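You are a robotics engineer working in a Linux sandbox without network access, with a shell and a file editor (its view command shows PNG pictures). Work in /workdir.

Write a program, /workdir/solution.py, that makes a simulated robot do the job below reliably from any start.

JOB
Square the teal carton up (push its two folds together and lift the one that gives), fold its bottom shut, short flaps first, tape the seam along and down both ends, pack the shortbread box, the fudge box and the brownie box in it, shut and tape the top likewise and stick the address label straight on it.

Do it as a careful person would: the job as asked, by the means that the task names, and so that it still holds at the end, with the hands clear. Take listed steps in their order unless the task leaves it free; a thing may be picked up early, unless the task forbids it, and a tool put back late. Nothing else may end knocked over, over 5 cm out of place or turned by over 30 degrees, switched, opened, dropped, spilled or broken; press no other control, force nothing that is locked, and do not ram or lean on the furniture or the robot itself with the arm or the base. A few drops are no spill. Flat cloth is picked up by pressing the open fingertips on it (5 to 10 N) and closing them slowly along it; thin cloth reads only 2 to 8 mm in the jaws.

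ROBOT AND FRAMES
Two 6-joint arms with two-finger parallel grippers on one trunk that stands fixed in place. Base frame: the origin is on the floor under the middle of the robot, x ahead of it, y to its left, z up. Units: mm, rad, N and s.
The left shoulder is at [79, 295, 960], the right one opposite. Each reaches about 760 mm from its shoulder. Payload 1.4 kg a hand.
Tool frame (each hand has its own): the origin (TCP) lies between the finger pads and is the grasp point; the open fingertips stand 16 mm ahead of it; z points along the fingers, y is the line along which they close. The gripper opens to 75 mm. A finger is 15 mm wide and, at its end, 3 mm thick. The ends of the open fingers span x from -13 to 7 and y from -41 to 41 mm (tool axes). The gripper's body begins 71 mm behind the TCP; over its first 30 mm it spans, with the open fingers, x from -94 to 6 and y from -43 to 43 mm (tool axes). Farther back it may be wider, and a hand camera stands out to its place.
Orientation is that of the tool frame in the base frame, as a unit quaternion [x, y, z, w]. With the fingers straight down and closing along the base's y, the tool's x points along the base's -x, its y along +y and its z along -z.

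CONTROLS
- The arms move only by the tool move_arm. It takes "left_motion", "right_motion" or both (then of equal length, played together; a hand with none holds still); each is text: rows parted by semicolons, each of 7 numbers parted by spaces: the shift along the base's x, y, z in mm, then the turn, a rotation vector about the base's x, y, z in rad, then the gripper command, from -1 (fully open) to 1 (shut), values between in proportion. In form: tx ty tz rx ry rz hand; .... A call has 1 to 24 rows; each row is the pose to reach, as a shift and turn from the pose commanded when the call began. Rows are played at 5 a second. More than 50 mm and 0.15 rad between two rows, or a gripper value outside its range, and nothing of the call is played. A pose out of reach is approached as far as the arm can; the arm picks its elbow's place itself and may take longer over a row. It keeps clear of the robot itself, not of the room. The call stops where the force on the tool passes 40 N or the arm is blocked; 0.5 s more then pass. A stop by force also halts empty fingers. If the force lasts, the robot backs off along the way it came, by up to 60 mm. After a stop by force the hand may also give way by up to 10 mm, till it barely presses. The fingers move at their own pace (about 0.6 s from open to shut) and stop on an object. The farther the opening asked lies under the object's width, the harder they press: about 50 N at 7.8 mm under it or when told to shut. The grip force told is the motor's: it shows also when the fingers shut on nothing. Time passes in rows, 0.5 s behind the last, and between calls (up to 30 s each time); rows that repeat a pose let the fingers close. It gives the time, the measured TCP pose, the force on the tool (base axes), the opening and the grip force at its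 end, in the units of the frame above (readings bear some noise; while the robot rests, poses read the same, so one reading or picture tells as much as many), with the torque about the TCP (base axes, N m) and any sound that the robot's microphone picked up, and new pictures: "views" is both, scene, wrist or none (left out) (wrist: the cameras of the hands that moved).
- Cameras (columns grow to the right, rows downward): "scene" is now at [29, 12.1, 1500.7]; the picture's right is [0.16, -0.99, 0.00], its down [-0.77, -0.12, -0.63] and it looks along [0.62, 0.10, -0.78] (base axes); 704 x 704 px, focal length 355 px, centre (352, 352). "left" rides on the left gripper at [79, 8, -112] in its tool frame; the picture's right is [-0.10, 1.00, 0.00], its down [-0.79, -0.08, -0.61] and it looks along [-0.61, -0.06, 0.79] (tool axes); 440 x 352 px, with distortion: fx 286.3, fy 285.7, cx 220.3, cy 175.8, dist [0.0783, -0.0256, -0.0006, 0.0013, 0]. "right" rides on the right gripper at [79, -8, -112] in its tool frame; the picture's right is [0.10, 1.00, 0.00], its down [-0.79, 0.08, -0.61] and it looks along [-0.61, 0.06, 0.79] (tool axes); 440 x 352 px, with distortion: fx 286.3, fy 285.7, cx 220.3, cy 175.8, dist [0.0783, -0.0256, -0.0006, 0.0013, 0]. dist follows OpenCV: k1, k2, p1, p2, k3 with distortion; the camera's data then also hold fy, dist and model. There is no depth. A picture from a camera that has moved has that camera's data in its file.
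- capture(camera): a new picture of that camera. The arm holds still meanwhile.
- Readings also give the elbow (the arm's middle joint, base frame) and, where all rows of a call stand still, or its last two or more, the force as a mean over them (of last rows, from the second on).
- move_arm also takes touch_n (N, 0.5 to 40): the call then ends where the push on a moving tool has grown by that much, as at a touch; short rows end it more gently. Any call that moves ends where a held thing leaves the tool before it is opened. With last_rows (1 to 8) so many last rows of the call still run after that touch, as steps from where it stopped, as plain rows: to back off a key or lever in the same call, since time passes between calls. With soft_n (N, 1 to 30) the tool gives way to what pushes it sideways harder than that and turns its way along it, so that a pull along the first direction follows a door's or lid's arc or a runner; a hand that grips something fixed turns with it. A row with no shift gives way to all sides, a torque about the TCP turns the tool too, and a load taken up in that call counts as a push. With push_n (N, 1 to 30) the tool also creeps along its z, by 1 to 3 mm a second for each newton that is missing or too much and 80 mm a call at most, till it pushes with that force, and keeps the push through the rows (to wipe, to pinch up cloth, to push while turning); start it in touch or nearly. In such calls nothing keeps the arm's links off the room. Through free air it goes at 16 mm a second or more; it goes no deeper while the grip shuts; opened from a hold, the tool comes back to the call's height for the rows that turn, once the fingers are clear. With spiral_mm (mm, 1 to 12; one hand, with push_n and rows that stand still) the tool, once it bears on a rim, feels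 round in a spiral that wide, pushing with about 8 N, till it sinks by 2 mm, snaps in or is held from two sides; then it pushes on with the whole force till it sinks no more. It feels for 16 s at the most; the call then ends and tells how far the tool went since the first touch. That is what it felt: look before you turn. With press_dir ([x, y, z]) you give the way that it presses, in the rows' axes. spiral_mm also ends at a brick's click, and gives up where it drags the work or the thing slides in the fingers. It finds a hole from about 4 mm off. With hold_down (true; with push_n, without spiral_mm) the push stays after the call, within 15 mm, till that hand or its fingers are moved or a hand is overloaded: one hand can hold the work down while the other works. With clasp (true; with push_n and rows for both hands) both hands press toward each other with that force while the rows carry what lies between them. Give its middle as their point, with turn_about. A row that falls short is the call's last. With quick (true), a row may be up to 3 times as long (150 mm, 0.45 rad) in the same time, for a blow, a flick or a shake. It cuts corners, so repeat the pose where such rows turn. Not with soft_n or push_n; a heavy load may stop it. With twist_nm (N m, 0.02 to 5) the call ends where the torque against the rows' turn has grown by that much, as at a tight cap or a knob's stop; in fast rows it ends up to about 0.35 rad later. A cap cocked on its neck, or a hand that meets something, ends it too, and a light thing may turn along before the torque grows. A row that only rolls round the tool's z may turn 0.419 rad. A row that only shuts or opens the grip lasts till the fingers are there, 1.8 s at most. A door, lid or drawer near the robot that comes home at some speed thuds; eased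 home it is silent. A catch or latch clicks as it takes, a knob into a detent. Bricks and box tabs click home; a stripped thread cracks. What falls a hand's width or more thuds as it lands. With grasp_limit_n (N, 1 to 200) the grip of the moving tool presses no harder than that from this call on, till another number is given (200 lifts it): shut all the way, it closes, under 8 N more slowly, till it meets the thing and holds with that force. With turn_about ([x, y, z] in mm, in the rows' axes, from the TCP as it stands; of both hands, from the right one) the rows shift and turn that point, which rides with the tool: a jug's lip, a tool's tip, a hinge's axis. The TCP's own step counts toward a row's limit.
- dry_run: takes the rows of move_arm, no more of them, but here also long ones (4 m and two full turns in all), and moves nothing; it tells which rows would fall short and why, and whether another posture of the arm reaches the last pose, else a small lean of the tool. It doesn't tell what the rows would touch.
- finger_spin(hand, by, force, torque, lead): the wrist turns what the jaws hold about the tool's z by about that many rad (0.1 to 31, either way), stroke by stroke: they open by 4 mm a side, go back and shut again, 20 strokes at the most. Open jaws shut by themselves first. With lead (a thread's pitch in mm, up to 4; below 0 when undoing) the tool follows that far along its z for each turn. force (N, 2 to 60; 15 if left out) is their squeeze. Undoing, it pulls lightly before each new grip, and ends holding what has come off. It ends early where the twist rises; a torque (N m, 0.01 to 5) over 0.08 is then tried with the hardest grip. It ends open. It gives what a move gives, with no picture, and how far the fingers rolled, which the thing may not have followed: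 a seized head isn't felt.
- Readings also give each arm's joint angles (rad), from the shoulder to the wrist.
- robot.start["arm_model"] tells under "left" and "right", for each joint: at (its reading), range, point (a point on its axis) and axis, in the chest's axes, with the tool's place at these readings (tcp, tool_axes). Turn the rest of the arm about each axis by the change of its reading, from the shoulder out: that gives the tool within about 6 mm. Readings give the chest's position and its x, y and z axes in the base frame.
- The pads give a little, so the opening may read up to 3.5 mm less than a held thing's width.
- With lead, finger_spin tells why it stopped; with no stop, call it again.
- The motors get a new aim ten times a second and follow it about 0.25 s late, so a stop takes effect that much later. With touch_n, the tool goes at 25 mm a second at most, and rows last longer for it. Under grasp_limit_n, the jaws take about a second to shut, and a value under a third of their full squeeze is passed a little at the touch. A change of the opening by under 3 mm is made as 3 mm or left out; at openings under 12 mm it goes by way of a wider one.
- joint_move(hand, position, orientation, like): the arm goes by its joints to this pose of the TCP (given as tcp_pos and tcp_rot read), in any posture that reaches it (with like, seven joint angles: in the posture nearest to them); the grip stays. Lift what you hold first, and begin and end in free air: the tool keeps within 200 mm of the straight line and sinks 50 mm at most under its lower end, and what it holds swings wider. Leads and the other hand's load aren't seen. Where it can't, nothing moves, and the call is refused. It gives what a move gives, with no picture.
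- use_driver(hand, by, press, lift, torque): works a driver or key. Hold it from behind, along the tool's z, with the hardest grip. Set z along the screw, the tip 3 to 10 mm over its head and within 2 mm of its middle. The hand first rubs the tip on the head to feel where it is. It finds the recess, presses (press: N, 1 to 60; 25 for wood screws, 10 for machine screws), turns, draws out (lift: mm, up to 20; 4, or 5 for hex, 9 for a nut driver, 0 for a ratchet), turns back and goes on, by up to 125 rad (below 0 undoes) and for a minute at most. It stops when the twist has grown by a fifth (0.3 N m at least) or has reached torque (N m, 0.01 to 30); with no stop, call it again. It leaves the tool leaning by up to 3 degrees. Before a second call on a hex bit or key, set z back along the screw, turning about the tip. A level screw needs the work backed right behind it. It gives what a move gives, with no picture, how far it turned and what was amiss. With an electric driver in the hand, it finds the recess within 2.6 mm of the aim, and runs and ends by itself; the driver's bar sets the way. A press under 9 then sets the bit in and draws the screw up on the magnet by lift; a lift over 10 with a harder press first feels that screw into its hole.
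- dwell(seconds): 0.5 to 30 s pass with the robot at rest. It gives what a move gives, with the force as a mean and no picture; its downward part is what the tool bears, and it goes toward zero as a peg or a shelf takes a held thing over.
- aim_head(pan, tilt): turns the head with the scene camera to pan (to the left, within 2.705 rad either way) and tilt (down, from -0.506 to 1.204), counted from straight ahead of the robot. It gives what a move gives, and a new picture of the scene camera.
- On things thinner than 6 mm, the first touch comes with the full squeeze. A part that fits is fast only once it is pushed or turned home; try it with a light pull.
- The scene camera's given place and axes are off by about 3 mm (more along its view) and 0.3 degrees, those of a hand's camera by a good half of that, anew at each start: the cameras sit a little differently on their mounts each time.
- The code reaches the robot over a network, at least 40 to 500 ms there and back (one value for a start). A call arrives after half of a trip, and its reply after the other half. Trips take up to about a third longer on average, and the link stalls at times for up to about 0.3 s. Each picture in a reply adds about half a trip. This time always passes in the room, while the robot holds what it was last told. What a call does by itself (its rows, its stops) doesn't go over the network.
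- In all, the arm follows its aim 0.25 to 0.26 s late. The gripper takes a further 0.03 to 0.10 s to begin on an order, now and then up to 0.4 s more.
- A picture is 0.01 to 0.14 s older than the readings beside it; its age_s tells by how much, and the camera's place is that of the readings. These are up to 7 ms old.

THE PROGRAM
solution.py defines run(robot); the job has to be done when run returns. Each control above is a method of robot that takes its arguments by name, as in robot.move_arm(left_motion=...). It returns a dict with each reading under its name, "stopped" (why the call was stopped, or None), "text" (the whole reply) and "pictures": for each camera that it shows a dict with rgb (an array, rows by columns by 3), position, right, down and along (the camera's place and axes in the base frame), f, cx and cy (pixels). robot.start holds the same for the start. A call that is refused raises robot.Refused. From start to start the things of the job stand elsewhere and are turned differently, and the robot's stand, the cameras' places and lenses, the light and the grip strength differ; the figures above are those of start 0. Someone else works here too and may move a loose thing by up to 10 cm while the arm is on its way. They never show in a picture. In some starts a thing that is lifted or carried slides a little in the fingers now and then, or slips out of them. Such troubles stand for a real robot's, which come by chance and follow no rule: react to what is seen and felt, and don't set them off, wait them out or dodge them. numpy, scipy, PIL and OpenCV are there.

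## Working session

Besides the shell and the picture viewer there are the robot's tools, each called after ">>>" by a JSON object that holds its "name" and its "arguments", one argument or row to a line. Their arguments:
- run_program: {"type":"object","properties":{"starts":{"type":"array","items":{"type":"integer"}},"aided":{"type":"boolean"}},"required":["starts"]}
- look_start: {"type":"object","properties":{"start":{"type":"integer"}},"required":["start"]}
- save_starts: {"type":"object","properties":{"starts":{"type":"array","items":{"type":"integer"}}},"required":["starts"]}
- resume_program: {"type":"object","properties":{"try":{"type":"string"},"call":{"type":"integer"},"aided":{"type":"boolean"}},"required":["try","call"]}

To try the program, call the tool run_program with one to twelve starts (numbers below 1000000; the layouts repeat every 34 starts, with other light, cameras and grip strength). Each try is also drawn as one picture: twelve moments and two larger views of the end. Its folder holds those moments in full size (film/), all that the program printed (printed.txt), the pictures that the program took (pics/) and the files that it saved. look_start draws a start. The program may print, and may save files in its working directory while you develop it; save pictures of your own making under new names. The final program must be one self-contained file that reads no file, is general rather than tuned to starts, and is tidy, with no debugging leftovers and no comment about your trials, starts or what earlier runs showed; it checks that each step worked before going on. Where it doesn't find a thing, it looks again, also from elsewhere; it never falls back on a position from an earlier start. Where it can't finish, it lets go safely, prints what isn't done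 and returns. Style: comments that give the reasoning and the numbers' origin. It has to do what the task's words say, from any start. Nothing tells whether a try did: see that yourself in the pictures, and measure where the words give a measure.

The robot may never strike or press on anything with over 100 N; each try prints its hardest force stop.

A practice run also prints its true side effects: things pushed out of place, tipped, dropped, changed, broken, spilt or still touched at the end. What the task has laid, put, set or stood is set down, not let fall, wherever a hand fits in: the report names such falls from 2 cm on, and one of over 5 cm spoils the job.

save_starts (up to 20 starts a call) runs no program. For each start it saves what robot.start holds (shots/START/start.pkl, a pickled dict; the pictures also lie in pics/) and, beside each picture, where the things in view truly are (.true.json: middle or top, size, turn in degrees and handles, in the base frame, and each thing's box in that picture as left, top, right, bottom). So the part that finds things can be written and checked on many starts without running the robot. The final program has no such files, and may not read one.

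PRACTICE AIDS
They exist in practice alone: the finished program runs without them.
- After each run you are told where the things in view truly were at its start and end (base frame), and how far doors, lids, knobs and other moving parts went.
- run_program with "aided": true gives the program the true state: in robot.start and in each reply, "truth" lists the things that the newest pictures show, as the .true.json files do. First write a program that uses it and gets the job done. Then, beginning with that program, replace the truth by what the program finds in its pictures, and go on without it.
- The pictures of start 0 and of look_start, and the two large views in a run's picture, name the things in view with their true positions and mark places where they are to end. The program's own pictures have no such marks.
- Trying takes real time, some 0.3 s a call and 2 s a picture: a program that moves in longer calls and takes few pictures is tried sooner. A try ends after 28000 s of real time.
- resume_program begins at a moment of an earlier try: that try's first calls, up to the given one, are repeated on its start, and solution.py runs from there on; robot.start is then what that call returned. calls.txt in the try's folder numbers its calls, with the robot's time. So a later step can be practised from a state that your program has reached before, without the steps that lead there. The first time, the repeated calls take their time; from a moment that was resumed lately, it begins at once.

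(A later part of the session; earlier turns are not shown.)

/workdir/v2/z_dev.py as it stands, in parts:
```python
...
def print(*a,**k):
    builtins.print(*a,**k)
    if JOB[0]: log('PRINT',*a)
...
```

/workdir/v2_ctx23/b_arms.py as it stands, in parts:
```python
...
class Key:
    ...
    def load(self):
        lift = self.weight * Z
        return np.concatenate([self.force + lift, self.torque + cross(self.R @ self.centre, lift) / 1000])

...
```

>>> {"name": "run_program", "arguments": {
  "starts": [303,195,31,65,99,133,300,301,304,305,307,308],
  "aided": true
}}

```text
start 303: the program crashed; ended at 259 s after 91 calls; force stops 0; side effects: oc label is still touched; picture: runs/128_start303/film.png
truly, at the start (base frame, mm): shortbread box middle [373.0, 58.0, 759.0], turned 49.0 degrees; teal carton inside top [382.0, -242.0, 818.0], turned -89.0 degrees; fudge box middle [514.0, 53.0, 756.0], turned -96.0 degrees; brownie box middle [650.0, -241.0, 758.0], turned 85.0 degrees; address label middle [614.0, 56.0, 815.0], turned -70.0 degrees; swirl lollipop middle [448.0, 318.0, 779.0], turned -90.0 degrees; teal carton front bottom flap middle [338.0, -242.0, 742.0], turned to 0.0 degrees (shut 90.0, open 0.0); peppermint stick middle [401.0, 258.0, 772.0], turned 0.0 degrees; teal carton left bottom flap middle [341.0, -212.0, 748.0], turned to 0.0 degrees (shut 90.0, open 0.0); swirl lollipop middle [448.0, 258.0, 779.0], turned -90.0 degrees; teal carton back bottom flap middle [340.0, -392.0, 751.0], turned to 0.0 degrees (shut 90.0, open 0.0); teal carton left wall middle [426.0, -211.0, 748.0], turned to 2.0 degrees (shut 90.0, open 0.0); teal carton back wall middle [429.0, -391.0, 751.0], turned to 178.0 degrees (shut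 90.0, open 0.0); gingerbread roof middle [555.0, 324.0, 792.0], turned 0.0 degrees; biscuit holder middle [510.0, 258.0, 755.0], turned -90.0 degrees; gingerbread roof middle [555.0, 280.0, 792.0], turned 0.0 degrees
truly, at the end (base frame, mm): teal carton middle [427.0, -241.0, 742.0], turned -89.0 degrees; fudge box middle [514.0, 53.0, 756.0], turned -96.0 degrees; address label middle [558.0, 38.0, 864.0], turned -70.0 degrees; label feeder middle [650.0, 69.0, 777.0], turned -70.0 degrees; teal carton left top flap middle [511.0, -209.0, 748.0], turned to 0.0 degrees (shut 90.0, open 0.0); teal carton left wall middle [426.0, -211.0, 748.0], turned to 2.0 degrees (shut 90.0, open 0.0); teal carton front top flap middle [515.0, -239.0, 742.0], turned to 0.0 degrees (shut 90.0, open 0.0); carton leaflet middle [801.0, -238.0, 873.0], turned -87.0 degrees
truly, parts that move: teal carton front bottom flap turns from 90 (shut) to 0 (open) degrees: 0 at the start, 0 to 0 on the way, 0 at the end; teal carton left bottom flap turns from 90 (shut) to 0 (open) degrees: 0 at the start, 0 to 0 on the way, 0 at the end; teal carton back bottom flap turns from 90 (shut) to 0 (open) degrees: 0 at the start, 0 to 0 on the way, 0 at the end; teal carton left wall turns from 90 (shut) to 0 (open) degrees: 2 at the start, 2 to 2 on the way, 2 at the end; teal carton back wall turns from 90 (shut) to 0 (open) degrees: 178 at the start, 178 to 178 on the way, 178 at the end; teal carton left top flap turns from 90 (shut) to 0 (open) degrees: 0 at the start, 0 to 0 on the way, 0 at the end; teal carton front top flap turns from 90 (shut) to 0 (open) degrees: 0 at the start, 0 to 0 on the way, 0 at the end; teal carton back top flap turns from 90 (shut) to 0 (open) degrees: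 0 at the start, 0 to 0 on the way, 0 at the end
1:77 2:90
dev build

start 195: the program crashed; ended at 221 s after 86 calls; force stops 0; side effects: oc label is still touched; picture: runs/128_start195/film.png
truly, at the start (base frame, mm): shortbread box middle [320.0, 70.0, 759.0], turned -90.0 degrees; teal carton inside top [380.0, -155.0, 818.0], turned -90.0 degrees; fudge box middle [420.0, 112.0, 756.0], turned 123.0 degrees; brownie box middle [610.0, -120.0, 758.0], turned -90.0 degrees; address label middle [543.0, 95.0, 815.0], turned -90.0 degrees; swirl lollipop middle [398.0, 368.0, 779.0], turned -90.0 degrees; swirl lollipop middle [398.0, 308.0, 779.0], turned -90.0 degrees; peppermint stick middle [351.0, 308.0, 772.0], turned 0.0 degrees; teal carton back bottom flap middle [336.0, -305.0, 751.0], turned to 0.0 degrees (shut 90.0, open 0.0); teal carton front bottom flap middle [336.0, -155.0, 742.0], turned to 0.0 degrees (shut 90.0, open 0.0); teal carton left bottom flap middle [340.0, -125.0, 748.0], turned to 0.0 degrees (shut 90.0, open 0.0); teal carton back wall middle [425.0, -305.0, 751.0], turned to 178.0 degrees (shut 90.0, open 0.0); teal carton left wall middle [425.0, -125.0, 748.0], turned to 2.0 degrees (shut 90.0, open 0.0); gingerbread roof middle [505.0, 374.0, 792.0], turned 0.0 degrees; gingerbread roof middle [505.0, 330.0, 792.0], turned 0.0 degrees; biscuit holder middle [460.0, 308.0, 755.0], turned -90.0 degrees
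truly, at the end (base frame, mm): teal carton middle [425.0, -155.0, 742.0], turned -90.0 degrees; fudge box middle [420.0, 112.0, 756.0], turned 123.0 degrees; brownie box middle [610.0, -120.0, 758.0], turned -90.0 degrees; address label middle [489.0, 100.0, 871.0], turned -90.0 degrees; label feeder middle [581.0, 95.0, 777.0], turned -90.0 degrees; teal carton left wall middle [425.0, -125.0, 748.0], turned to 2.0 degrees (shut 90.0, open 0.0); teal carton left top flap middle [510.0, -125.0, 748.0], turned to 0.0 degrees (shut 90.0, open 0.0); teal carton left bottom flap middle [340.0, -125.0, 748.0], turned to 0.0 degrees (shut 90.0, open 0.0); teal carton front top flap middle [514.0, -155.0, 742.0], turned to 0.0 degrees (shut 90.0, open 0.0); carton leaflet middle [739.0, -180.0, 873.0], turned -90.0 degrees; red tape gun middle [454.0, -528.0, 769.0], turned 5.0 degrees
truly, parts that move: teal carton back bottom flap turns from 90 (shut) to 0 (open) degrees: 0 at the start, 0 to 0 on the way, 0 at the end; teal carton front bottom flap turns from 90 (shut) to 0 (open) degrees: 0 at the start, 0 to 0 on the way, 0 at the end; teal carton left bottom flap turns from 90 (shut) to 0 (open) degrees: 0 at the start, 0 to 0 on the way, 0 at the end; teal carton back wall turns from 90 (shut) to 0 (open) degrees: 178 at the start, 178 to 178 on the way, 178 at the end; teal carton left wall turns from 90 (shut) to 0 (open) degrees: 2 at the start, 2 to 2 on the way, 2 at the end; teal carton left top flap turns from 90 (shut) to 0 (open) degrees: 0 at the start, 0 to 0 on the way, 0 at the end; teal carton front top flap turns from 90 (shut) to 0 (open) degrees: 0 at the start, 0 to 0 on the way, 0 at the end; teal carton back top flap turns from 90 (shut) to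 0 (open) degrees: 0 at the start, 0 to 0 on the way, 0 at the end
1:72 2:85
dev build

start 31: the program crashed; ended at 237 s after 93 calls; force stops 0; side effects: oc label is still touched; picture: runs/128_start31/film.png
truly, at the start (base frame, mm): shortbread box middle [373.0, 58.0, 759.0], turned 49.0 degrees; teal carton inside top [382.0, -242.0, 818.0], turned -89.0 degrees; fudge box middle [514.0, 53.0, 756.0], turned -96.0 degrees; brownie box middle [650.0, -241.0, 758.0], turned 85.0 degrees; address label middle [614.0, 56.0, 815.0], turned -70.0 degrees; swirl lollipop middle [448.0, 318.0, 779.0], turned -90.0 degrees; peppermint stick middle [401.0, 258.0, 772.0], turned 0.0 degrees; swirl lollipop middle [448.0, 258.0, 779.0], turned -90.0 degrees; teal carton left bottom flap middle [341.0, -212.0, 748.0], turned to 0.0 degrees (shut 90.0, open 0.0); teal carton front bottom flap middle [338.0, -242.0, 742.0], turned to 0.0 degrees (shut 90.0, open 0.0); teal carton back bottom flap middle [340.0, -392.0, 751.0], turned to 0.0 degrees (shut 90.0, open 0.0); gingerbread roof middle [555.0, 324.0, 792.0], turned 0.0 degrees; teal carton left wall middle [426.0, -211.0, 748.0], turned to 2.0 degrees (shut 90.0, open 0.0); biscuit holder middle [510.0, 258.0, 755.0], turned -90.0 degrees; gingerbread roof middle [555.0, 280.0, 792.0], turned 0.0 degrees; teal carton back wall middle [429.0, -391.0, 751.0], turned to 178.0 degrees (shut 90.0, open 0.0)
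truly, at the end (base frame, mm): teal carton middle [427.0, -241.0, 742.0], turned -89.0 degrees; fudge box middle [514.0, 53.0, 756.0], turned -96.0 degrees; address label middle [559.0, 41.0, 867.0], turned -69.0 degrees; label feeder middle [650.0, 69.0, 777.0], turned -70.0 degrees; teal carton left top flap middle [511.0, -209.0, 748.0], turned to 0.0 degrees (shut 90.0, open 0.0); teal carton left wall middle [426.0, -211.0, 748.0], turned to 2.0 degrees (shut 90.0, open 0.0); teal carton front top flap middle [515.0, -239.0, 742.0], turned to 0.0 degrees (shut 90.0, open 0.0); carton leaflet middle [801.0, -238.0, 873.0], turned -87.0 degrees
truly, parts that move: teal carton left bottom flap turns from 90 (shut) to 0 (open) degrees: 0 at the start, 0 to 0 on the way, 0 at the end; teal carton front bottom flap turns from 90 (shut) to 0 (open) degrees: 0 at the start, 0 to 0 on the way, 0 at the end; teal carton back bottom flap turns from 90 (shut) to 0 (open) degrees: 0 at the start, 0 to 0 on the way, 0 at the end; teal carton left wall turns from 90 (shut) to 0 (open) degrees: 2 at the start, 2 to 2 on the way, 2 at the end; teal carton back wall turns from 90 (shut) to 0 (open) degrees: 178 at the start, 178 to 178 on the way, 178 at the end; teal carton left top flap turns from 90 (shut) to 0 (open) degrees: 0 at the start, 0 to 0 on the way, 0 at the end; teal carton front top flap turns from 90 (shut) to 0 (open) degrees: 0 at the start, 0 to 0 on the way, 0 at the end; teal carton back top flap turns from 90 (shut) to 0 (open) degrees: 0 at the start, 0 to 0 on the way, 0 at the end
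1:79 2:92
dev build

start 65: the program crashed; ended at 231 s after 91 calls; force stops 0; side effects: oc label is still touched; picture: runs/128_start65/film.png
truly, at the start (base frame, mm): teal carton middle [427.0, -241.0, 742.0], turned -89.0 degrees; shortbread box middle [373.0, 58.0, 759.0], turned 49.0 degrees; teal carton inside top [382.0, -242.0, 818.0], turned -89.0 degrees; fudge box middle [514.0, 53.0, 756.0], turned -96.0 degrees; brownie box middle [650.0, -241.0, 758.0], turned 85.0 degrees; address label middle [614.0, 56.0, 815.0], turned -70.0 degrees; swirl lollipop middle [448.0, 318.0, 779.0], turned -90.0 degrees; teal carton left bottom flap middle [341.0, -212.0, 748.0], turned to 0.0 degrees (shut 90.0, open 0.0); peppermint stick middle [401.0, 258.0, 772.0], turned 0.0 degrees; teal carton front bottom flap middle [338.0, -242.0, 742.0], turned to 0.0 degrees (shut 90.0, open 0.0); swirl lollipop middle [448.0, 258.0, 779.0], turned -90.0 degrees; teal carton left wall middle [426.0, -211.0, 748.0], turned to 2.0 degrees (shut 90.0, open 0.0); teal carton back bottom flap middle [340.0, -392.0, 751.0], turned to 0.0 degrees (shut 90.0, open 0.0); teal carton back wall middle [429.0, -391.0, 751.0], turned to 178.0 degrees (shut 90.0, open 0.0); gingerbread roof middle [555.0, 324.0, 792.0], turned 0.0 degrees; biscuit holder middle [510.0, 258.0, 755.0], turned -90.0 degrees
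truly, at the end (base frame, mm): teal carton middle [427.0, -241.0, 742.0], turned -89.0 degrees; fudge box middle [514.0, 53.0, 756.0], turned -96.0 degrees; address label middle [558.0, 39.0, 864.0], turned -69.0 degrees; label feeder middle [650.0, 69.0, 777.0], turned -70.0 degrees; teal carton left top flap middle [511.0, -209.0, 748.0], turned to 0.0 degrees (shut 90.0, open 0.0); teal carton left wall middle [426.0, -211.0, 748.0], turned to 2.0 degrees (shut 90.0, open 0.0); teal carton front top flap middle [515.0, -239.0, 742.0], turned to 0.0 degrees (shut 90.0, open 0.0); carton leaflet middle [801.0, -238.0, 873.0], turned -87.0 degrees
truly, parts that move: teal carton left bottom flap turns from 90 (shut) to 0 (open) degrees: 0 at the start, 0 to 0 on the way, 0 at the end; teal carton front bottom flap turns from 90 (shut) to 0 (open) degrees: 0 at the start, 0 to 0 on the way, 0 at the end; teal carton left wall turns from 90 (shut) to 0 (open) degrees: 2 at the start, 2 to 2 on the way, 2 at the end; teal carton back bottom flap turns from 90 (shut) to 0 (open) degrees: 0 at the start, 0 to 0 on the way, 0 at the end; teal carton back wall turns from 90 (shut) to 0 (open) degrees: 178 at the start, 178 to 178 on the way, 178 at the end; teal carton left top flap turns from 90 (shut) to 0 (open) degrees: 0 at the start, 0 to 0 on the way, 0 at the end; teal carton front top flap turns from 90 (shut) to 0 (open) degrees: 0 at the start, 0 to 0 on the way, 0 at the end; teal carton back top flap turns from 90 (shut) to 0 (open) degrees: 0 at the start, 0 to 0 on the way, 0 at the end
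1:77 2:90
dev build

start 99: the program crashed; ended at 249 s after 94 calls; force stops 0; side effects: oc label is still touched; picture: runs/128_start99/film.png
truly, at the start (base frame, mm): teal carton middle [427.0, -241.0, 742.0], turned -89.0 degrees; shortbread box middle [373.0, 58.0, 759.0], turned 49.0 degrees; teal carton inside top [382.0, -242.0, 818.0], turned -89.0 degrees; fudge box middle [514.0, 53.0, 756.0], turned -96.0 degrees; brownie box middle [650.0, -241.0, 758.0], turned 85.0 degrees; address label middle [614.0, 56.0, 815.0], turned -70.0 degrees; teal carton left bottom flap middle [341.0, -212.0, 748.0], turned to 0.0 degrees (shut 90.0, open 0.0); teal carton front bottom flap middle [338.0, -242.0, 742.0], turned to 0.0 degrees (shut 90.0, open 0.0); teal carton back bottom flap middle [340.0, -392.0, 751.0], turned to 0.0 degrees (shut 90.0, open 0.0); teal carton left wall middle [426.0, -211.0, 748.0], turned to 2.0 degrees (shut 90.0, open 0.0); swirl lollipop middle [448.0, 318.0, 779.0], turned -90.0 degrees; teal carton back wall middle [429.0, -391.0, 751.0], turned to 178.0 degrees (shut 90.0, open 0.0); peppermint stick middle [401.0, 258.0, 772.0], turned 0.0 degrees; swirl lollipop middle [448.0, 258.0, 779.0], turned -90.0 degrees; teal carton left top flap middle [511.0, -209.0, 748.0], turned to 0.0 degrees (shut 90.0, open 0.0); teal carton front top flap middle [515.0, -239.0, 742.0], turned to 0.0 degrees (shut 90.0, open 0.0)
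truly, at the end (base frame, mm): teal carton middle [427.0, -241.0, 742.0], turned -89.0 degrees; fudge box middle [514.0, 53.0, 756.0], turned -96.0 degrees; address label middle [559.0, 40.0, 865.0], turned -69.0 degrees; label feeder middle [650.0, 69.0, 777.0], turned -70.0 degrees; teal carton left top flap middle [511.0, -209.0, 748.0], turned to 0.0 degrees (shut 90.0, open 0.0); teal carton left wall middle [426.0, -211.0, 748.0], turned to 2.0 degrees (shut 90.0, open 0.0); teal carton front top flap middle [515.0, -239.0, 742.0], turned to 0.0 degrees (shut 90.0, open 0.0); carton leaflet middle [801.0, -238.0, 873.0], turned -87.0 degrees
truly, parts that move: teal carton left bottom flap turns from 90 (shut) to 0 (open) degrees: 0 at the start, 0 to 0 on the way, 0 at the end; teal carton front bottom flap turns from 90 (shut) to 0 (open) degrees: 0 at the start, 0 to 0 on the way, 0 at the end; teal carton back bottom flap turns from 90 (shut) to 0 (open) degrees: 0 at the start, 0 to 0 on the way, 0 at the end; teal carton left wall turns from 90 (shut) to 0 (open) degrees: 2 at the start, 2 to 2 on the way, 2 at the end; teal carton back wall turns from 90 (shut) to 0 (open) degrees: 178 at the start, 178 to 178 on the way, 178 at the end; teal carton left top flap turns from 90 (shut) to 0 (open) degrees: 0 at the start, 0 to 0 on the way, 0 at the end; teal carton front top flap turns from 90 (shut) to 0 (open) degrees: 0 at the start, 0 to 0 on the way, 0 at the end; teal carton back top flap turns from 90 (shut) to 0 (open) degrees: 0 at the start, 0 to 0 on the way, 0 at the end
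1:80 2:93
dev build

start 133: the program crashed; ended at 259 s after 91 calls; force stops 0; side effects: oc label is still touched; picture: runs/128_start133/film.png
truly, at the start (base frame, mm): teal carton middle [427.0, -241.0, 742.0], turned -89.0 degrees; shortbread box middle [373.0, 58.0, 759.0], turned 49.0 degrees; teal carton inside top [382.0, -242.0, 818.0], turned -89.0 degrees; fudge box middle [514.0, 53.0, 756.0], turned -96.0 degrees; brownie box middle [650.0, -241.0, 758.0], turned 85.0 degrees; address label middle [614.0, 56.0, 815.0], turned -70.0 degrees; teal carton left bottom flap middle [341.0, -212.0, 748.0], turned to 0.0 degrees (shut 90.0, open 0.0); teal carton front bottom flap middle [338.0, -242.0, 742.0], turned to 0.0 degrees (shut 90.0, open 0.0); swirl lollipop middle [448.0, 318.0, 779.0], turned -90.0 degrees; teal carton left wall middle [426.0, -211.0, 748.0], turned to 2.0 degrees (shut 90.0, open 0.0); peppermint stick middle [401.0, 258.0, 772.0], turned 0.0 degrees; teal carton back bottom flap middle [340.0, -392.0, 751.0], turned to 0.0 degrees (shut 90.0, open 0.0); swirl lollipop middle [448.0, 258.0, 779.0], turned -90.0 degrees; teal carton back wall middle [429.0, -391.0, 751.0], turned to 178.0 degrees (shut 90.0, open 0.0); teal carton left top flap middle [511.0, -209.0, 748.0], turned to 0.0 degrees (shut 90.0, open 0.0); teal carton front top flap middle [515.0, -239.0, 742.0], turned to 0.0 degrees (shut 90.0, open 0.0)
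truly, at the end (base frame, mm): teal carton middle [427.0, -241.0, 742.0], turned -89.0 degrees; fudge box middle [514.0, 53.0, 756.0], turned -96.0 degrees; address label middle [559.0, 38.0, 862.0], turned -70.0 degrees; label feeder middle [650.0, 69.0, 777.0], turned -70.0 degrees; teal carton left top flap middle [511.0, -209.0, 748.0], turned to 0.0 degrees (shut 90.0, open 0.0); teal carton left wall middle [426.0, -211.0, 748.0], turned to 2.0 degrees (shut 90.0, open 0.0); teal carton front top flap middle [515.0, -239.0, 742.0], turned to 0.0 degrees (shut 90.0, open 0.0); carton leaflet middle [801.0, -238.0, 873.0], turned -87.0 degrees
truly, parts that move: teal carton left bottom flap turns from 90 (shut) to 0 (open) degrees: 0 at the start, 0 to 0 on the way, 0 at the end; teal carton front bottom flap turns from 90 (shut) to 0 (open) degrees: 0 at the start, 0 to 0 on the way, 0 at the end; teal carton left wall turns from 90 (shut) to 0 (open) degrees: 2 at the start, 2 to 2 on the way, 2 at the end; teal carton back bottom flap turns from 90 (shut) to 0 (open) degrees: 0 at the start, 0 to 0 on the way, 0 at the end; teal carton back wall turns from 90 (shut) to 0 (open) degrees: 178 at the start, 178 to 178 on the way, 178 at the end; teal carton left top flap turns from 90 (shut) to 0 (open) degrees: 0 at the start, 0 to 0 on the way, 0 at the end; teal carton front top flap turns from 90 (shut) to 0 (open) degrees: 0 at the start, 0 to 0 on the way, 0 at the end; teal carton back top flap turns from 90 (shut) to 0 (open) degrees: 0 at the start, 0 to 0 on the way, 0 at the end
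1:77 2:90
dev build

start 300: the program crashed; ended at 275 s after 93 calls; force stops 0; side effects: oc label is still touched; picture: runs/128_start300/film.png
truly, at the start (base frame, mm): shortbread box middle [317.0, 170.0, 759.0], turned 78.0 degrees; teal carton inside top [300.0, -120.0, 818.0], turned -88.0 degrees; fudge box middle [417.0, 128.0, 756.0], turned 70.0 degrees; brownie box middle [604.0, -102.0, 758.0], turned -88.0 degrees; address label middle [517.0, 82.0, 815.0], turned -84.0 degrees; swirl lollipop middle [398.0, 418.0, 779.0], turned -90.0 degrees; teal carton back wall middle [351.0, -268.0, 751.0], turned to 178.0 degrees (shut 90.0, open 0.0); peppermint stick middle [351.0, 358.0, 772.0], turned 0.0 degrees; swirl lollipop middle [398.0, 358.0, 779.0], turned -90.0 degrees; teal carton back bottom flap middle [263.0, -272.0, 751.0], turned to 0.0 degrees (shut 90.0, open 0.0); teal carton back top flap middle [440.0, -265.0, 751.0], turned to 0.0 degrees (shut 90.0, open 0.0); teal carton left wall middle [344.0, -88.0, 748.0], turned to 2.0 degrees (shut 90.0, open 0.0); teal carton front bottom flap middle [256.0, -122.0, 742.0], turned to 0.0 degrees (shut 90.0, open 0.0); teal carton front top flap middle [434.0, -115.0, 742.0], turned to 0.0 degrees (shut 90.0, open 0.0); teal carton left bottom flap middle [259.0, -92.0, 748.0], turned to 0.0 degrees (shut 90.0, open 0.0); teal carton left top flap middle [429.0, -85.0, 748.0], turned to 0.0 degrees (shut 90.0, open 0.0)
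truly, at the end (base frame, mm): teal carton middle [345.0, -118.0, 742.0], turned -88.0 degrees; fudge box middle [417.0, 128.0, 756.0], turned 70.0 degrees; brownie box middle [604.0, -102.0, 758.0], turned -88.0 degrees; address label middle [460.0, 79.0, 873.0], turned -84.0 degrees; label feeder middle [555.0, 86.0, 777.0], turned -84.0 degrees; teal carton left top flap middle [429.0, -85.0, 748.0], turned to 0.0 degrees (shut 90.0, open 0.0); teal carton left wall middle [344.0, -88.0, 748.0], turned to 2.0 degrees (shut 90.0, open 0.0); teal carton front top flap middle [434.0, -115.0, 742.0], turned to 0.0 degrees (shut 90.0, open 0.0); carton leaflet middle [754.0, -117.0, 873.0], turned -91.0 degrees
truly, parts that move: teal carton back wall turns from 90 (shut) to 0 (open) degrees: 178 at the start, 178 to 178 on the way, 178 at the end; teal carton back bottom flap turns from 90 (shut) to 0 (open) degrees: 0 at the start, 0 to 0 on the way, 0 at the end; teal carton back top flap turns from 90 (shut) to 0 (open) degrees: 0 at the start, 0 to 0 on the way, 0 at the end; teal carton left wall turns from 90 (shut) to 0 (open) degrees: 2 at the start, 2 to 2 on the way, 2 at the end; teal carton front bottom flap turns from 90 (shut) to 0 (open) degrees: 0 at the start, 0 to 0 on the way, 0 at the end; teal carton front top flap turns from 90 (shut) to 0 (open) degrees: 0 at the start, 0 to 0 on the way, 0 at the end; teal carton left bottom flap turns from 90 (shut) to 0 (open) degrees: 0 at the start, 0 to 0 on the way, 0 at the end; teal carton left top flap turns from 90 (shut) to 0 (open) degrees: 0 at the start, 0 to 0 on the way, 0 at the end
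1:79 2:92
dev build

start 301: the program crashed; ended at 270 s after 92 calls; force stops 0; side effects: oc label is still touched; picture: runs/128_start301/film.png
truly, at the start (base frame, mm): teal carton middle [346.0, -96.0, 742.0], turned -104.0 degrees; shortbread box middle [260.0, 183.0, 759.0], turned 149.0 degrees; teal carton inside top [303.0, -85.0, 818.0], turned -104.0 degrees; fudge box middle [408.0, 109.0, 756.0], turned -113.0 degrees; brownie box middle [555.0, -64.0, 758.0], turned -84.0 degrees; address label middle [496.0, 172.0, 815.0], turned -98.0 degrees; teal carton back wall middle [311.0, -241.0, 751.0], turned to 178.0 degrees (shut 90.0, open 0.0); teal carton back top flap middle [397.0, -262.0, 751.0], turned to 0.0 degrees (shut 90.0, open 0.0); red-dotted tree biscuit middle [455.0, 292.0, 779.0], turned 0.0 degrees; teal carton back bottom flap middle [224.0, -220.0, 751.0], turned to 0.0 degrees (shut 90.0, open 0.0); teal carton front top flap middle [432.0, -117.0, 742.0], turned to 0.0 degrees (shut 90.0, open 0.0); teal carton left wall middle [353.0, -66.0, 748.0], turned to 2.0 degrees (shut 90.0, open 0.0); swirl lollipop middle [348.0, 358.0, 779.0], turned -90.0 degrees; teal carton left top flap middle [436.0, -87.0, 748.0], turned to 0.0 degrees (shut 90.0, open 0.0); label feeder middle [534.0, 167.0, 777.0], turned -98.0 degrees; teal carton front bottom flap middle [260.0, -75.0, 742.0], turned to 0.0 degrees (shut 90.0, open 0.0)
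truly, at the end (base frame, mm): teal carton middle [346.0, -96.0, 742.0], turned -104.0 degrees; fudge box middle [408.0, 109.0, 756.0], turned -113.0 degrees; brownie box middle [555.0, -64.0, 758.0], turned -84.0 degrees; address label middle [437.0, 182.0, 876.0], turned -98.0 degrees; label feeder middle [534.0, 167.0, 777.0], turned -98.0 degrees; teal carton left wall middle [353.0, -66.0, 748.0], turned to 2.0 degrees (shut 90.0, open 0.0); teal carton left bottom flap middle [271.0, -46.0, 748.0], turned to 0.0 degrees (shut 90.0, open 0.0); teal carton left top flap middle [436.0, -87.0, 748.0], turned to 0.0 degrees (shut 90.0, open 0.0); teal carton front bottom flap middle [260.0, -75.0, 742.0], turned to 0.0 degrees (shut 90.0, open 0.0); teal carton front top flap middle [432.0, -117.0, 742.0], turned to 0.0 degrees (shut 90.0, open 0.0)
truly, parts that move: teal carton back wall turns from 90 (shut) to 0 (open) degrees: 178 at the start, 178 to 178 on the way, 178 at the end; teal carton back top flap turns from 90 (shut) to 0 (open) degrees: 0 at the start, 0 to 0 on the way, 0 at the end; teal carton back bottom flap turns from 90 (shut) to 0 (open) degrees: 0 at the start, 0 to 0 on the way, 0 at the end; teal carton front top flap turns from 90 (shut) to 0 (open) degrees: 0 at the start, 0 to 0 on the way, 0 at the end; teal carton left wall turns from 90 (shut) to 0 (open) degrees: 2 at the start, 2 to 2 on the way, 2 at the end; teal carton left top flap turns from 90 (shut) to 0 (open) degrees: 0 at the start, 0 to 0 on the way, 0 at the end; teal carton front bottom flap turns from 90 (shut) to 0 (open) degrees: 0 at the start, 0 to 0 on the way, 0 at the end; teal carton left bottom flap turns from 90 (shut) to 0 (open) degrees: 0 at the start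, 0 to 0 on the way, 0 at the end
1:78 2:91
dev build

start 304: the program crashed; ended at 257 s after 90 calls; force stops 0; side effects: oc label is still touched; picture: runs/128_start304/film.png
truly, at the start (base frame, mm): shortbread box middle [371.0, 93.0, 759.0], turned -93.0 degrees; teal carton inside top [449.0, -134.0, 818.0], turned -85.0 degrees; fudge box middle [468.0, 123.0, 756.0], turned 121.0 degrees; brownie box middle [645.0, -66.0, 758.0], turned -83.0 degrees; address label middle [587.0, 122.0, 815.0], turned -86.0 degrees; swirl lollipop middle [448.0, 368.0, 779.0], turned -90.0 degrees; peppermint stick middle [401.0, 308.0, 772.0], turned 0.0 degrees; swirl lollipop middle [448.0, 308.0, 779.0], turned -90.0 degrees; teal carton front bottom flap middle [405.0, -138.0, 742.0], turned to 0.0 degrees (shut 90.0, open 0.0); teal carton left bottom flap middle [407.0, -108.0, 748.0], turned to 0.0 degrees (shut 90.0, open 0.0); teal carton back bottom flap middle [418.0, -287.0, 751.0], turned to 0.0 degrees (shut 90.0, open 0.0); gingerbread roof middle [555.0, 374.0, 792.0], turned 0.0 degrees; biscuit holder middle [510.0, 308.0, 755.0], turned -90.0 degrees; gingerbread roof middle [555.0, 330.0, 792.0], turned 0.0 degrees; grooved board middle [530.0, 580.0, 748.0], turned -90.0 degrees; teal carton left wall middle [491.0, -101.0, 748.0], turned to 2.0 degrees (shut 90.0, open 0.0)
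truly, at the end (base frame, mm): teal carton middle [494.0, -131.0, 742.0], turned -85.0 degrees; fudge box middle [468.0, 123.0, 756.0], turned 121.0 degrees; brownie box middle [645.0, -66.0, 758.0], turned -83.0 degrees; address label middle [532.0, 122.0, 868.0], turned -86.0 degrees; label feeder middle [625.0, 124.0, 777.0], turned -86.0 degrees; teal carton left wall middle [491.0, -101.0, 748.0], turned to 2.0 degrees (shut 90.0, open 0.0); teal carton left top flap middle [576.0, -94.0, 748.0], turned to 0.0 degrees (shut 90.0, open 0.0); teal carton left bottom flap middle [407.0, -108.0, 748.0], turned to 0.0 degrees (shut 90.0, open 0.0); teal carton front top flap middle [582.0, -123.0, 742.0], turned to 0.0 degrees (shut 90.0, open 0.0); teal carton front bottom flap middle [405.0, -138.0, 742.0], turned to 0.0 degrees (shut 90.0, open 0.0); red tape gun middle [493.0, -549.0, 769.0], turned 6.0 degrees; carton leaflet middle [792.0, -192.0, 873.0], turned -90.0 degrees
truly, parts that move: teal carton front bottom flap turns from 90 (shut) to 0 (open) degrees: 0 at the start, 0 to 0 on the way, 0 at the end; teal carton left bottom flap turns from 90 (shut) to 0 (open) degrees: 0 at the start, 0 to 0 on the way, 0 at the end; teal carton back bottom flap turns from 90 (shut) to 0 (open) degrees: 0 at the start, 0 to 0 on the way, 0 at the end; teal carton left wall turns from 90 (shut) to 0 (open) degrees: 2 at the start, 2 to 2 on the way, 2 at the end; teal carton left top flap turns from 90 (shut) to 0 (open) degrees: 0 at the start, 0 to 0 on the way, 0 at the end; teal carton front top flap turns from 90 (shut) to 0 (open) degrees: 0 at the start, 0 to 0 on the way, 0 at the end; teal carton back wall turns from 90 (shut) to 0 (open) degrees: 178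 at the start, 178 to 178 on the way, 178 at the end; teal carton back top flap turns from 90 (shut) to 0 (open) degrees: 0 at the start, 0 to 0 on the way, 0 at the end
1:76 2:89
dev build

start 305: the program crashed; ended at 264 s after 93 calls; force stops 0; side effects: oc label is still touched; picture: runs/128_start305/film.png
truly, at the start (base frame, mm): teal carton middle [398.0, -3.0, 742.0], turned -84.0 degrees; shortbread box middle [249.0, 246.0, 759.0], turned -123.0 degrees; teal carton inside top [353.0, -7.0, 818.0], turned -84.0 degrees; fudge box middle [397.0, 188.0, 756.0], turned -162.0 degrees; brownie box middle [557.0, 11.0, 758.0], turned -85.0 degrees; address label middle [488.0, 247.0, 815.0], turned -89.0 degrees; red tape gun middle [417.0, -335.0, 769.0], turned 2.0 degrees; label feeder middle [526.0, 248.0, 777.0], turned -89.0 degrees; red-dotted tree biscuit middle [455.0, 392.0, 779.0], turned 0.0 degrees; swirl lollipop middle [348.0, 458.0, 779.0], turned -90.0 degrees; teal carton right bottom flap middle [331.0, -190.0, 744.0], turned to -0.0 degrees (shut 90.0, open 0.0); teal carton left bottom flap middle [310.0, 19.0, 748.0], turned to 0.0 degrees (shut 90.0, open 0.0); teal carton left wall middle [395.0, 27.0, 748.0], turned to 2.0 degrees (shut 90.0, open 0.0); peppermint stick middle [301.0, 458.0, 772.0], turned 0.0 degrees; green-dotted tree biscuit middle [455.0, 436.0, 783.0], turned 0.0 degrees; teal carton back bottom flap middle [324.0, -161.0, 751.0], turned to 0.0 degrees (shut 90.0, open 0.0)
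truly, at the end (base frame, mm): teal carton middle [398.0, -3.0, 742.0], turned -84.0 degrees; fudge box middle [397.0, 188.0, 756.0], turned -162.0 degrees; brownie box middle [557.0, 11.0, 758.0], turned -85.0 degrees; address label middle [429.0, 249.0, 872.0], turned -88.0 degrees; label feeder middle [526.0, 248.0, 777.0], turned -89.0 degrees; teal carton left wall middle [395.0, 27.0, 748.0], turned to 2.0 degrees (shut 90.0, open 0.0); teal carton left top flap middle [479.0, 36.0, 748.0], turned to 0.0 degrees (shut 90.0, open 0.0); teal carton left bottom flap middle [310.0, 19.0, 748.0], turned to 0.0 degrees (shut 90.0, open 0.0); teal carton front top flap middle [486.0, 6.0, 742.0], turned to 0.0 degrees (shut 90.0, open 0.0); teal carton front bottom flap middle [309.0, -11.0, 742.0], turned to 0.0 degrees (shut 90.0, open 0.0); carton leaflet middle [704.0, -18.0, 873.0], turned -87.0 degrees
truly, parts that move: teal carton right bottom flap turns from 90 (shut) to 0 (open) degrees: -0 at the start, -0 to -0 on the way, -0 at the end; teal carton left bottom flap turns from 90 (shut) to 0 (open) degrees: 0 at the start, 0 to 0 on the way, 0 at the end; teal carton left wall turns from 90 (shut) to 0 (open) degrees: 2 at the start, 2 to 2 on the way, 2 at the end; teal carton back bottom flap turns from 90 (shut) to 0 (open) degrees: 0 at the start, 0 to 0 on the way, 0 at the end; teal carton front bottom flap turns from 90 (shut) to 0 (open) degrees: 0 at the start, 0 to 0 on the way, 0 at the end; teal carton left top flap turns from 90 (shut) to 0 (open) degrees: 0 at the start, 0 to 0 on the way, 0 at the end; teal carton front top flap turns from 90 (shut) to 0 (open) degrees: 0 at the start, 0 to 0 on the way, 0 at the end; teal carton back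 wall turns from 90 (shut) to 0 (open) degrees: 178 at the start, 178 to 178 on the way, 178 at the end
1:79 2:92
dev build

start 307: the program crashed; ended at 372 s after 140 calls; force stops 0; side effects: oc label is still touched; picture: runs/128_start307/film.png
truly, at the start (base frame, mm): teal carton middle [386.0, -149.0, 742.0], turned -85.0 degrees; shortbread box middle [458.0, 19.0, 759.0], turned 18.0 degrees; teal carton inside top [341.0, -153.0, 818.0], turned -85.0 degrees; fudge box middle [426.0, 113.0, 756.0], turned -13.0 degrees; brownie box middle [663.0, -52.0, 758.0], turned 94.0 degrees; address label middle [589.0, 118.0, 815.0], turned -94.0 degrees; teal carton left wall middle [383.0, -119.0, 748.0], turned to 2.0 degrees (shut 90.0, open 0.0); teal carton left bottom flap middle [299.0, -126.0, 748.0], turned to 0.0 degrees (shut 90.0, open 0.0); teal carton front bottom flap middle [297.0, -156.0, 742.0], turned to 0.0 degrees (shut 90.0, open 0.0); teal carton back wall middle [398.0, -298.0, 751.0], turned to 178.0 degrees (shut 90.0, open 0.0); teal carton back bottom flap middle [310.0, -306.0, 751.0], turned to 0.0 degrees (shut 90.0, open 0.0); teal carton left top flap middle [468.0, -112.0, 748.0], turned to 0.0 degrees (shut 90.0, open 0.0); teal carton front top flap middle [474.0, -141.0, 742.0], turned to 0.0 degrees (shut 90.0, open 0.0); teal carton back top flap middle [487.0, -291.0, 751.0], turned to 0.0 degrees (shut 90.0, open 0.0); peppermint stick middle [401.0, 308.0, 772.0], turned 0.0 degrees; swirl lollipop middle [448.0, 308.0, 779.0], turned -90.0 degrees
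truly, at the end (base frame, mm): teal carton middle [386.0, -149.0, 742.0], turned -85.0 degrees; shortbread box middle [364.0, 29.0, 759.0], turned 17.0 degrees; fudge box middle [426.0, 113.0, 756.0], turned -13.0 degrees; brownie box middle [663.0, -52.0, 758.0], turned 94.0 degrees; address label middle [531.0, 123.0, 866.0], turned -94.0 degrees; label feeder middle [627.0, 116.0, 777.0], turned -94.0 degrees; teal carton left top flap middle [468.0, -112.0, 748.0], turned to 0.0 degrees (shut 90.0, open 0.0); teal carton left wall middle [383.0, -119.0, 748.0], turned to 2.0 degrees (shut 90.0, open 0.0); teal carton front top flap middle [474.0, -141.0, 742.0], turned to 0.0 degrees (shut 90.0, open 0.0); red tape gun middle [472.0, -514.0, 769.0], turned 6.0 degrees
truly, parts that move: teal carton left wall turns from 90 (shut) to 0 (open) degrees: 2 at the start, 2 to 2 on the way, 2 at the end; teal carton left bottom flap turns from 90 (shut) to 0 (open) degrees: 0 at the start, 0 to 0 on the way, 0 at the end; teal carton front bottom flap turns from 90 (shut) to 0 (open) degrees: 0 at the start, 0 to 0 on the way, 0 at the end; teal carton back wall turns from 90 (shut) to 0 (open) degrees: 178 at the start, 178 to 178 on the way, 178 at the end; teal carton back bottom flap turns from 90 (shut) to 0 (open) degrees: 0 at the start, 0 to 0 on the way, 0 at the end; teal carton left top flap turns from 90 (shut) to 0 (open) degrees: 0 at the start, 0 to 0 on the way, 0 at the end; teal carton front top flap turns from 90 (shut) to 0 (open) degrees: 0 at the start, 0 to 0 on the way, 0 at the end; teal carton back top flap turns from 90 (shut) to 0 (open) degrees: 0 at the start, 0 to 0 on the way, 0 at the end
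1:126 2:139
dev build

start 308: the program crashed; ended at 234 s after 91 calls; force stops 0; side effects: oc label is still touched; picture: runs/128_start308/film.png
truly, at the start (base frame, mm): teal carton middle [438.0, -74.0, 742.0], turned -92.0 degrees; shortbread box middle [376.0, 121.0, 759.0], turned -147.0 degrees; teal carton inside top [393.0, -72.0, 818.0], turned -92.0 degrees; fudge box middle [376.0, 223.0, 756.0], turned 2.0 degrees; brownie box middle [611.0, -57.0, 758.0], turned -75.0 degrees; address label middle [516.0, 233.0, 815.0], turned -89.0 degrees; label feeder middle [554.0, 234.0, 777.0], turned -89.0 degrees; teal carton front bottom flap middle [349.0, -70.0, 742.0], turned to 0.0 degrees (shut 90.0, open 0.0); teal carton left bottom flap middle [354.0, -40.0, 748.0], turned to 0.0 degrees (shut 90.0, open 0.0); swirl lollipop middle [398.0, 408.0, 779.0], turned -90.0 degrees; red-dotted tree biscuit middle [505.0, 342.0, 779.0], turned 0.0 degrees; peppermint stick middle [351.0, 408.0, 772.0], turned 0.0 degrees; teal carton back bottom flap middle [344.0, -220.0, 751.0], turned to 0.0 degrees (shut 90.0, open 0.0); teal carton left wall middle [439.0, -43.0, 748.0], turned to 2.0 degrees (shut 90.0, open 0.0); green-dotted tree biscuit middle [505.0, 386.0, 783.0], turned 0.0 degrees; biscuit holder middle [460.0, 408.0, 755.0], turned -90.0 degrees
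truly, at the end (base frame, mm): teal carton middle [438.0, -74.0, 742.0], turned -92.0 degrees; shortbread box middle [376.0, 121.0, 759.0], turned -147.0 degrees; fudge box middle [376.0, 223.0, 756.0], turned 2.0 degrees; brownie box middle [611.0, -57.0, 758.0], turned -75.0 degrees; address label middle [460.0, 232.0, 874.0], turned -89.0 degrees; label feeder middle [554.0, 234.0, 777.0], turned -89.0 degrees; teal carton left wall middle [439.0, -43.0, 748.0], turned to 2.0 degrees (shut 90.0, open 0.0); teal carton left bottom flap middle [354.0, -40.0, 748.0], turned to 0.0 degrees (shut 90.0, open 0.0); teal carton front bottom flap middle [349.0, -70.0, 742.0], turned to 0.0 degrees (shut 90.0, open 0.0)
truly, parts that move: teal carton front bottom flap turns from 90 (shut) to 0 (open) degrees: 0 at the start, 0 to 0 on the way, 0 at the end; teal carton left bottom flap turns from 90 (shut) to 0 (open) degrees: 0 at the start, 0 to 0 on the way, 0 at the end; teal carton back bottom flap turns from 90 (shut) to 0 (open) degrees: 0 at the start, 0 to 0 on the way, 0 at the end; teal carton left wall turns from 90 (shut) to 0 (open) degrees: 2 at the start, 2 to 2 on the way, 2 at the end; teal carton left top flap turns from 90 (shut) to 0 (open) degrees: 0 at the start, 0 to 0 on the way, 0 at the end; teal carton back wall turns from 90 (shut) to 0 (open) degrees: 178 at the start, 178 to 178 on the way, 178 at the end; teal carton front top flap turns from 90 (shut) to 0 (open) degrees: 0 at the start, 0 to 0 on the way, 0 at the end; teal carton back top flap turns from 90 (shut) to 0 (open) degrees: 0 at the start, 0 to 0 on the way, 0 at the end
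1:77 2:90
dev build
```

```bash
cd /workdir; for s in 303 195 31 65 99 133 300 301 304 305 307 308; do echo == $s; grep -a "LAB\|locate label\|calib" runs/128_start$s/log.txt | tail -8| cut -c1-150; done | head -60; ls runs/127_start303/pics | grep left.json; ls runs/128_start303/pics | grep left.json
```

```text
== 303
76 calib 427,-319 y-89 t0 s2 f0,0,0,0 true 428,-316 y-89 t0 s2 f0,0,0,0 100,99,100,100,85,100,83,98,99,100,85,100,100,100,99,100,100,100,100,100 [ 0.7
81 locate label 617,53,20 true 614,56,815,20
81 LAB side 1 dip 0.55
83 LAB pre -70,4,16 26.0 614,56,815,20
85 LAB in -32,1,-3 26.0 614,56,815,20
87 LAB shut -29,-1,6 0.2 616,56,823,21
89 LAB peeled -84,1,67 0.2 558,38,864,20
90 LAB end 558,38,864,20
== 195
71 calib 419,-224 y-88 t0 s2 f0,0,0,0 true 425,-230 y-90 t0 s2 f0,0,0,0 100,100,98,100,100,98,94,98,100,97,29,100,100,100,100,92,50,100,100,100 [-1.4 
76 locate label 526,106,2 true 543,95,815,0
76 LAB side 1 dip 0.3807385454417254
78 LAB pre -69,3,15 27.0 543,95,815,0
80 LAB in -31,-1,1 27.0 543,95,815,0
82 LAB shut -31,-1,4 0.3 544,95,820,0
84 LAB peeled -81,1,71 0.3 489,100,871,0
85 LAB end 489,100,871,0
== 31
78 calib 426,-318 y-89 t0 s2 f0,0,0,0 true 428,-316 y-89 t0 s2 f0,0,0,0 100,100,99,98,93,100,100,100,100,100,100,100,100,100,99,100,100,100,100,100 [-
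83 locate label 616,54,20 true 614,56,815,20
83 LAB side 1 dip 0.55
85 LAB pre -68,4,16 26.2 614,56,815,20
87 LAB in -32,-2,1 26.2 614,56,815,20
89 LAB shut -30,-3,4 0.3 616,56,823,21
91 LAB peeled -84,0,67 0.3 559,41,867,21
92 LAB end 559,41,867,21
== 65
76 calib 426,-321 y-90 t0 s2 f0,0,0,0 true 428,-316 y-89 t0 s2 f0,0,0,0 100,99,100,99,94,100,75,100,99,98,100,99,100,100,100,100,100,100,100,100 [ 1.5
81 locate label 617,52,20 true 614,56,815,20
81 LAB side 1 dip 0.55
83 LAB pre -69,-1,22 26.1 614,56,815,20
85 LAB in -32,-2,0 26.1 614,56,815,20
87 LAB shut -30,-2,5 0.4 616,56,823,20
89 LAB peeled -83,0,67 0.4 558,39,864,21
90 LAB end 558,39,864,21
== 99
79 calib 427,-319 y-89 t0 s2 f0,0,0,0 true 428,-316 y-89 t0 s2 f0,0,0,0 100,99,100,99,100,96,64,100,100,100,95,100,100,100,96,100,100,100,100,100 [ 1.
84 locate label 617,53,20 true 614,56,815,20
84 LAB side 1 dip 0.55
86 LAB pre -67,2,16 26.0 614,56,815,20
88 LAB in -32,0,-2 26.0 614,56,815,20
90 LAB shut -29,-2,6 0.2 617,56,824,20
92 LAB peeled -83,1,67 0.2 559,40,865,21
93 LAB end 559,40,865,21
== 133
76 calib 426,-320 y-90 t0 s2 f0,0,0,0 true 428,-316 y-89 t0 s2 f0,0,0,0 100,99,100,97,97,96,88,100,97,100,90,99,100,100,96,100,100,100,100,100 [-0.4  
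81 locate label 615,52,20 true 614,56,815,20
81 LAB side 1 dip 0.55
83 LAB pre -65,2,17 25.9 614,56,815,20
85 LAB in -33,1,-2 25.9 614,56,815,20
87 LAB shut -29,-1,8 0.1 617,56,823,21
89 LAB peeled -84,1,67 0.1 559,39,862,20
90 LAB end 559,39,862,20
== 300
78 calib 344,-190 y-88 t0 s2 f0,0,0,0 true 348,-193 y-88 t0 s2 f0,0,0,0 100,100,100,98,99,99,62,100,100,100,50,89,97,100,95,98,100,100,100,100 [-0.5  
83 locate label 516,88,6 true 517,82,815,6
83 LAB side 1 dip 0.43271818640697973
85 LAB pre -73,1,13 25.9 517,82,815,6
87 LAB in -30,-1,0 25.9 517,82,815,6
000_left.json
007_left.json
012_left.json
016_left.json
018_left.json
041_left.json
047_left.json
053_left.json
068_left.json
072_left.json
077_left.json
079_left.json
154_left.json
162_left.json
311_left.json
445_left.json
452_left.json
549_left.json
611_left.json
635_left.json
659_left.json
683_left.json
000_left.json
007_left.json
012_left.json
016_left.json
018_left.json
041_left.json
047_left.json
053_left.json
068_left.json
072_left.json
077_left.json
079_left.json
103_left.json
105_left.json
108_left.json
110_left.json
112_left.json
```

```bash
cd /workdir; for f in runs/127_start303/pics/{549,611,635,659,683}_left.json runs/128_start303/pics/{103,105,108}_left.json; do python3 -c "
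import json,sys; d=json.load(open('$f')); print('$f',{k:d[k] for k in ('position','along')})"; done; python3 - <<'E'
from PIL import Image
fs=['runs/127_start303/pics/611_left.png','runs/127_start303/pics/683_left.png']+['runs/128_start303/pics/%d_left.png'%n for n in (103,105,108,112)]
im=Image.new('RGB',(1320,704))
for i,f in enumerate(fs): im.paste(Image.open(f).convert('RGB'),(440*(i%3),352*(i//3)))
im.save('tmp/s.png')
E
ls runs/127_start303/film | head -20
```

```text
runs/127_start303/pics/549_left.json {'position': [338.4, 7.2, 989.7], 'along': [0.6582, -0.7241, -0.2061]}
runs/127_start303/pics/611_left.json {'position': [518.5, 116.6, 1053.8], 'along': [0.1651, -0.4514, -0.8769]}
runs/127_start303/pics/635_left.json {'position': [519.6, 114.4, 1049.6], 'along': [0.1591, -0.4527, -0.8773]}
runs/127_start303/pics/659_left.json {'position': [518.7, 115.3, 1051.3], 'along': [0.1583, -0.4525, -0.8776]}
runs/127_start303/pics/683_left.json {'position': [518.1, 115.0, 1048.9], 'along': [0.1607, -0.4496, -0.8787]}
runs/128_start303/pics/103_left.json {'position': [522.9, 116.8, 1051.8], 'along': [0.1706, -0.459, -0.8719]}
runs/128_start303/pics/105_left.json {'position': [428.1, 73.4, 914.8], 'along': [0.792, -0.352, -0.4987]}
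runs/128_start303/pics/108_left.json {'position': [463.7, 84.2, 893.9], 'along': [0.8019, -0.3537, -0.4815]}
00_0s.png
01_142s.png
02_521s.png
03_717s.png
04_1019s.png
05_1118s.png
06_1337s.png
07_1498s.png
08_1658s.png
09_1723s.png
10_1817s.png
11_1883s.png
```

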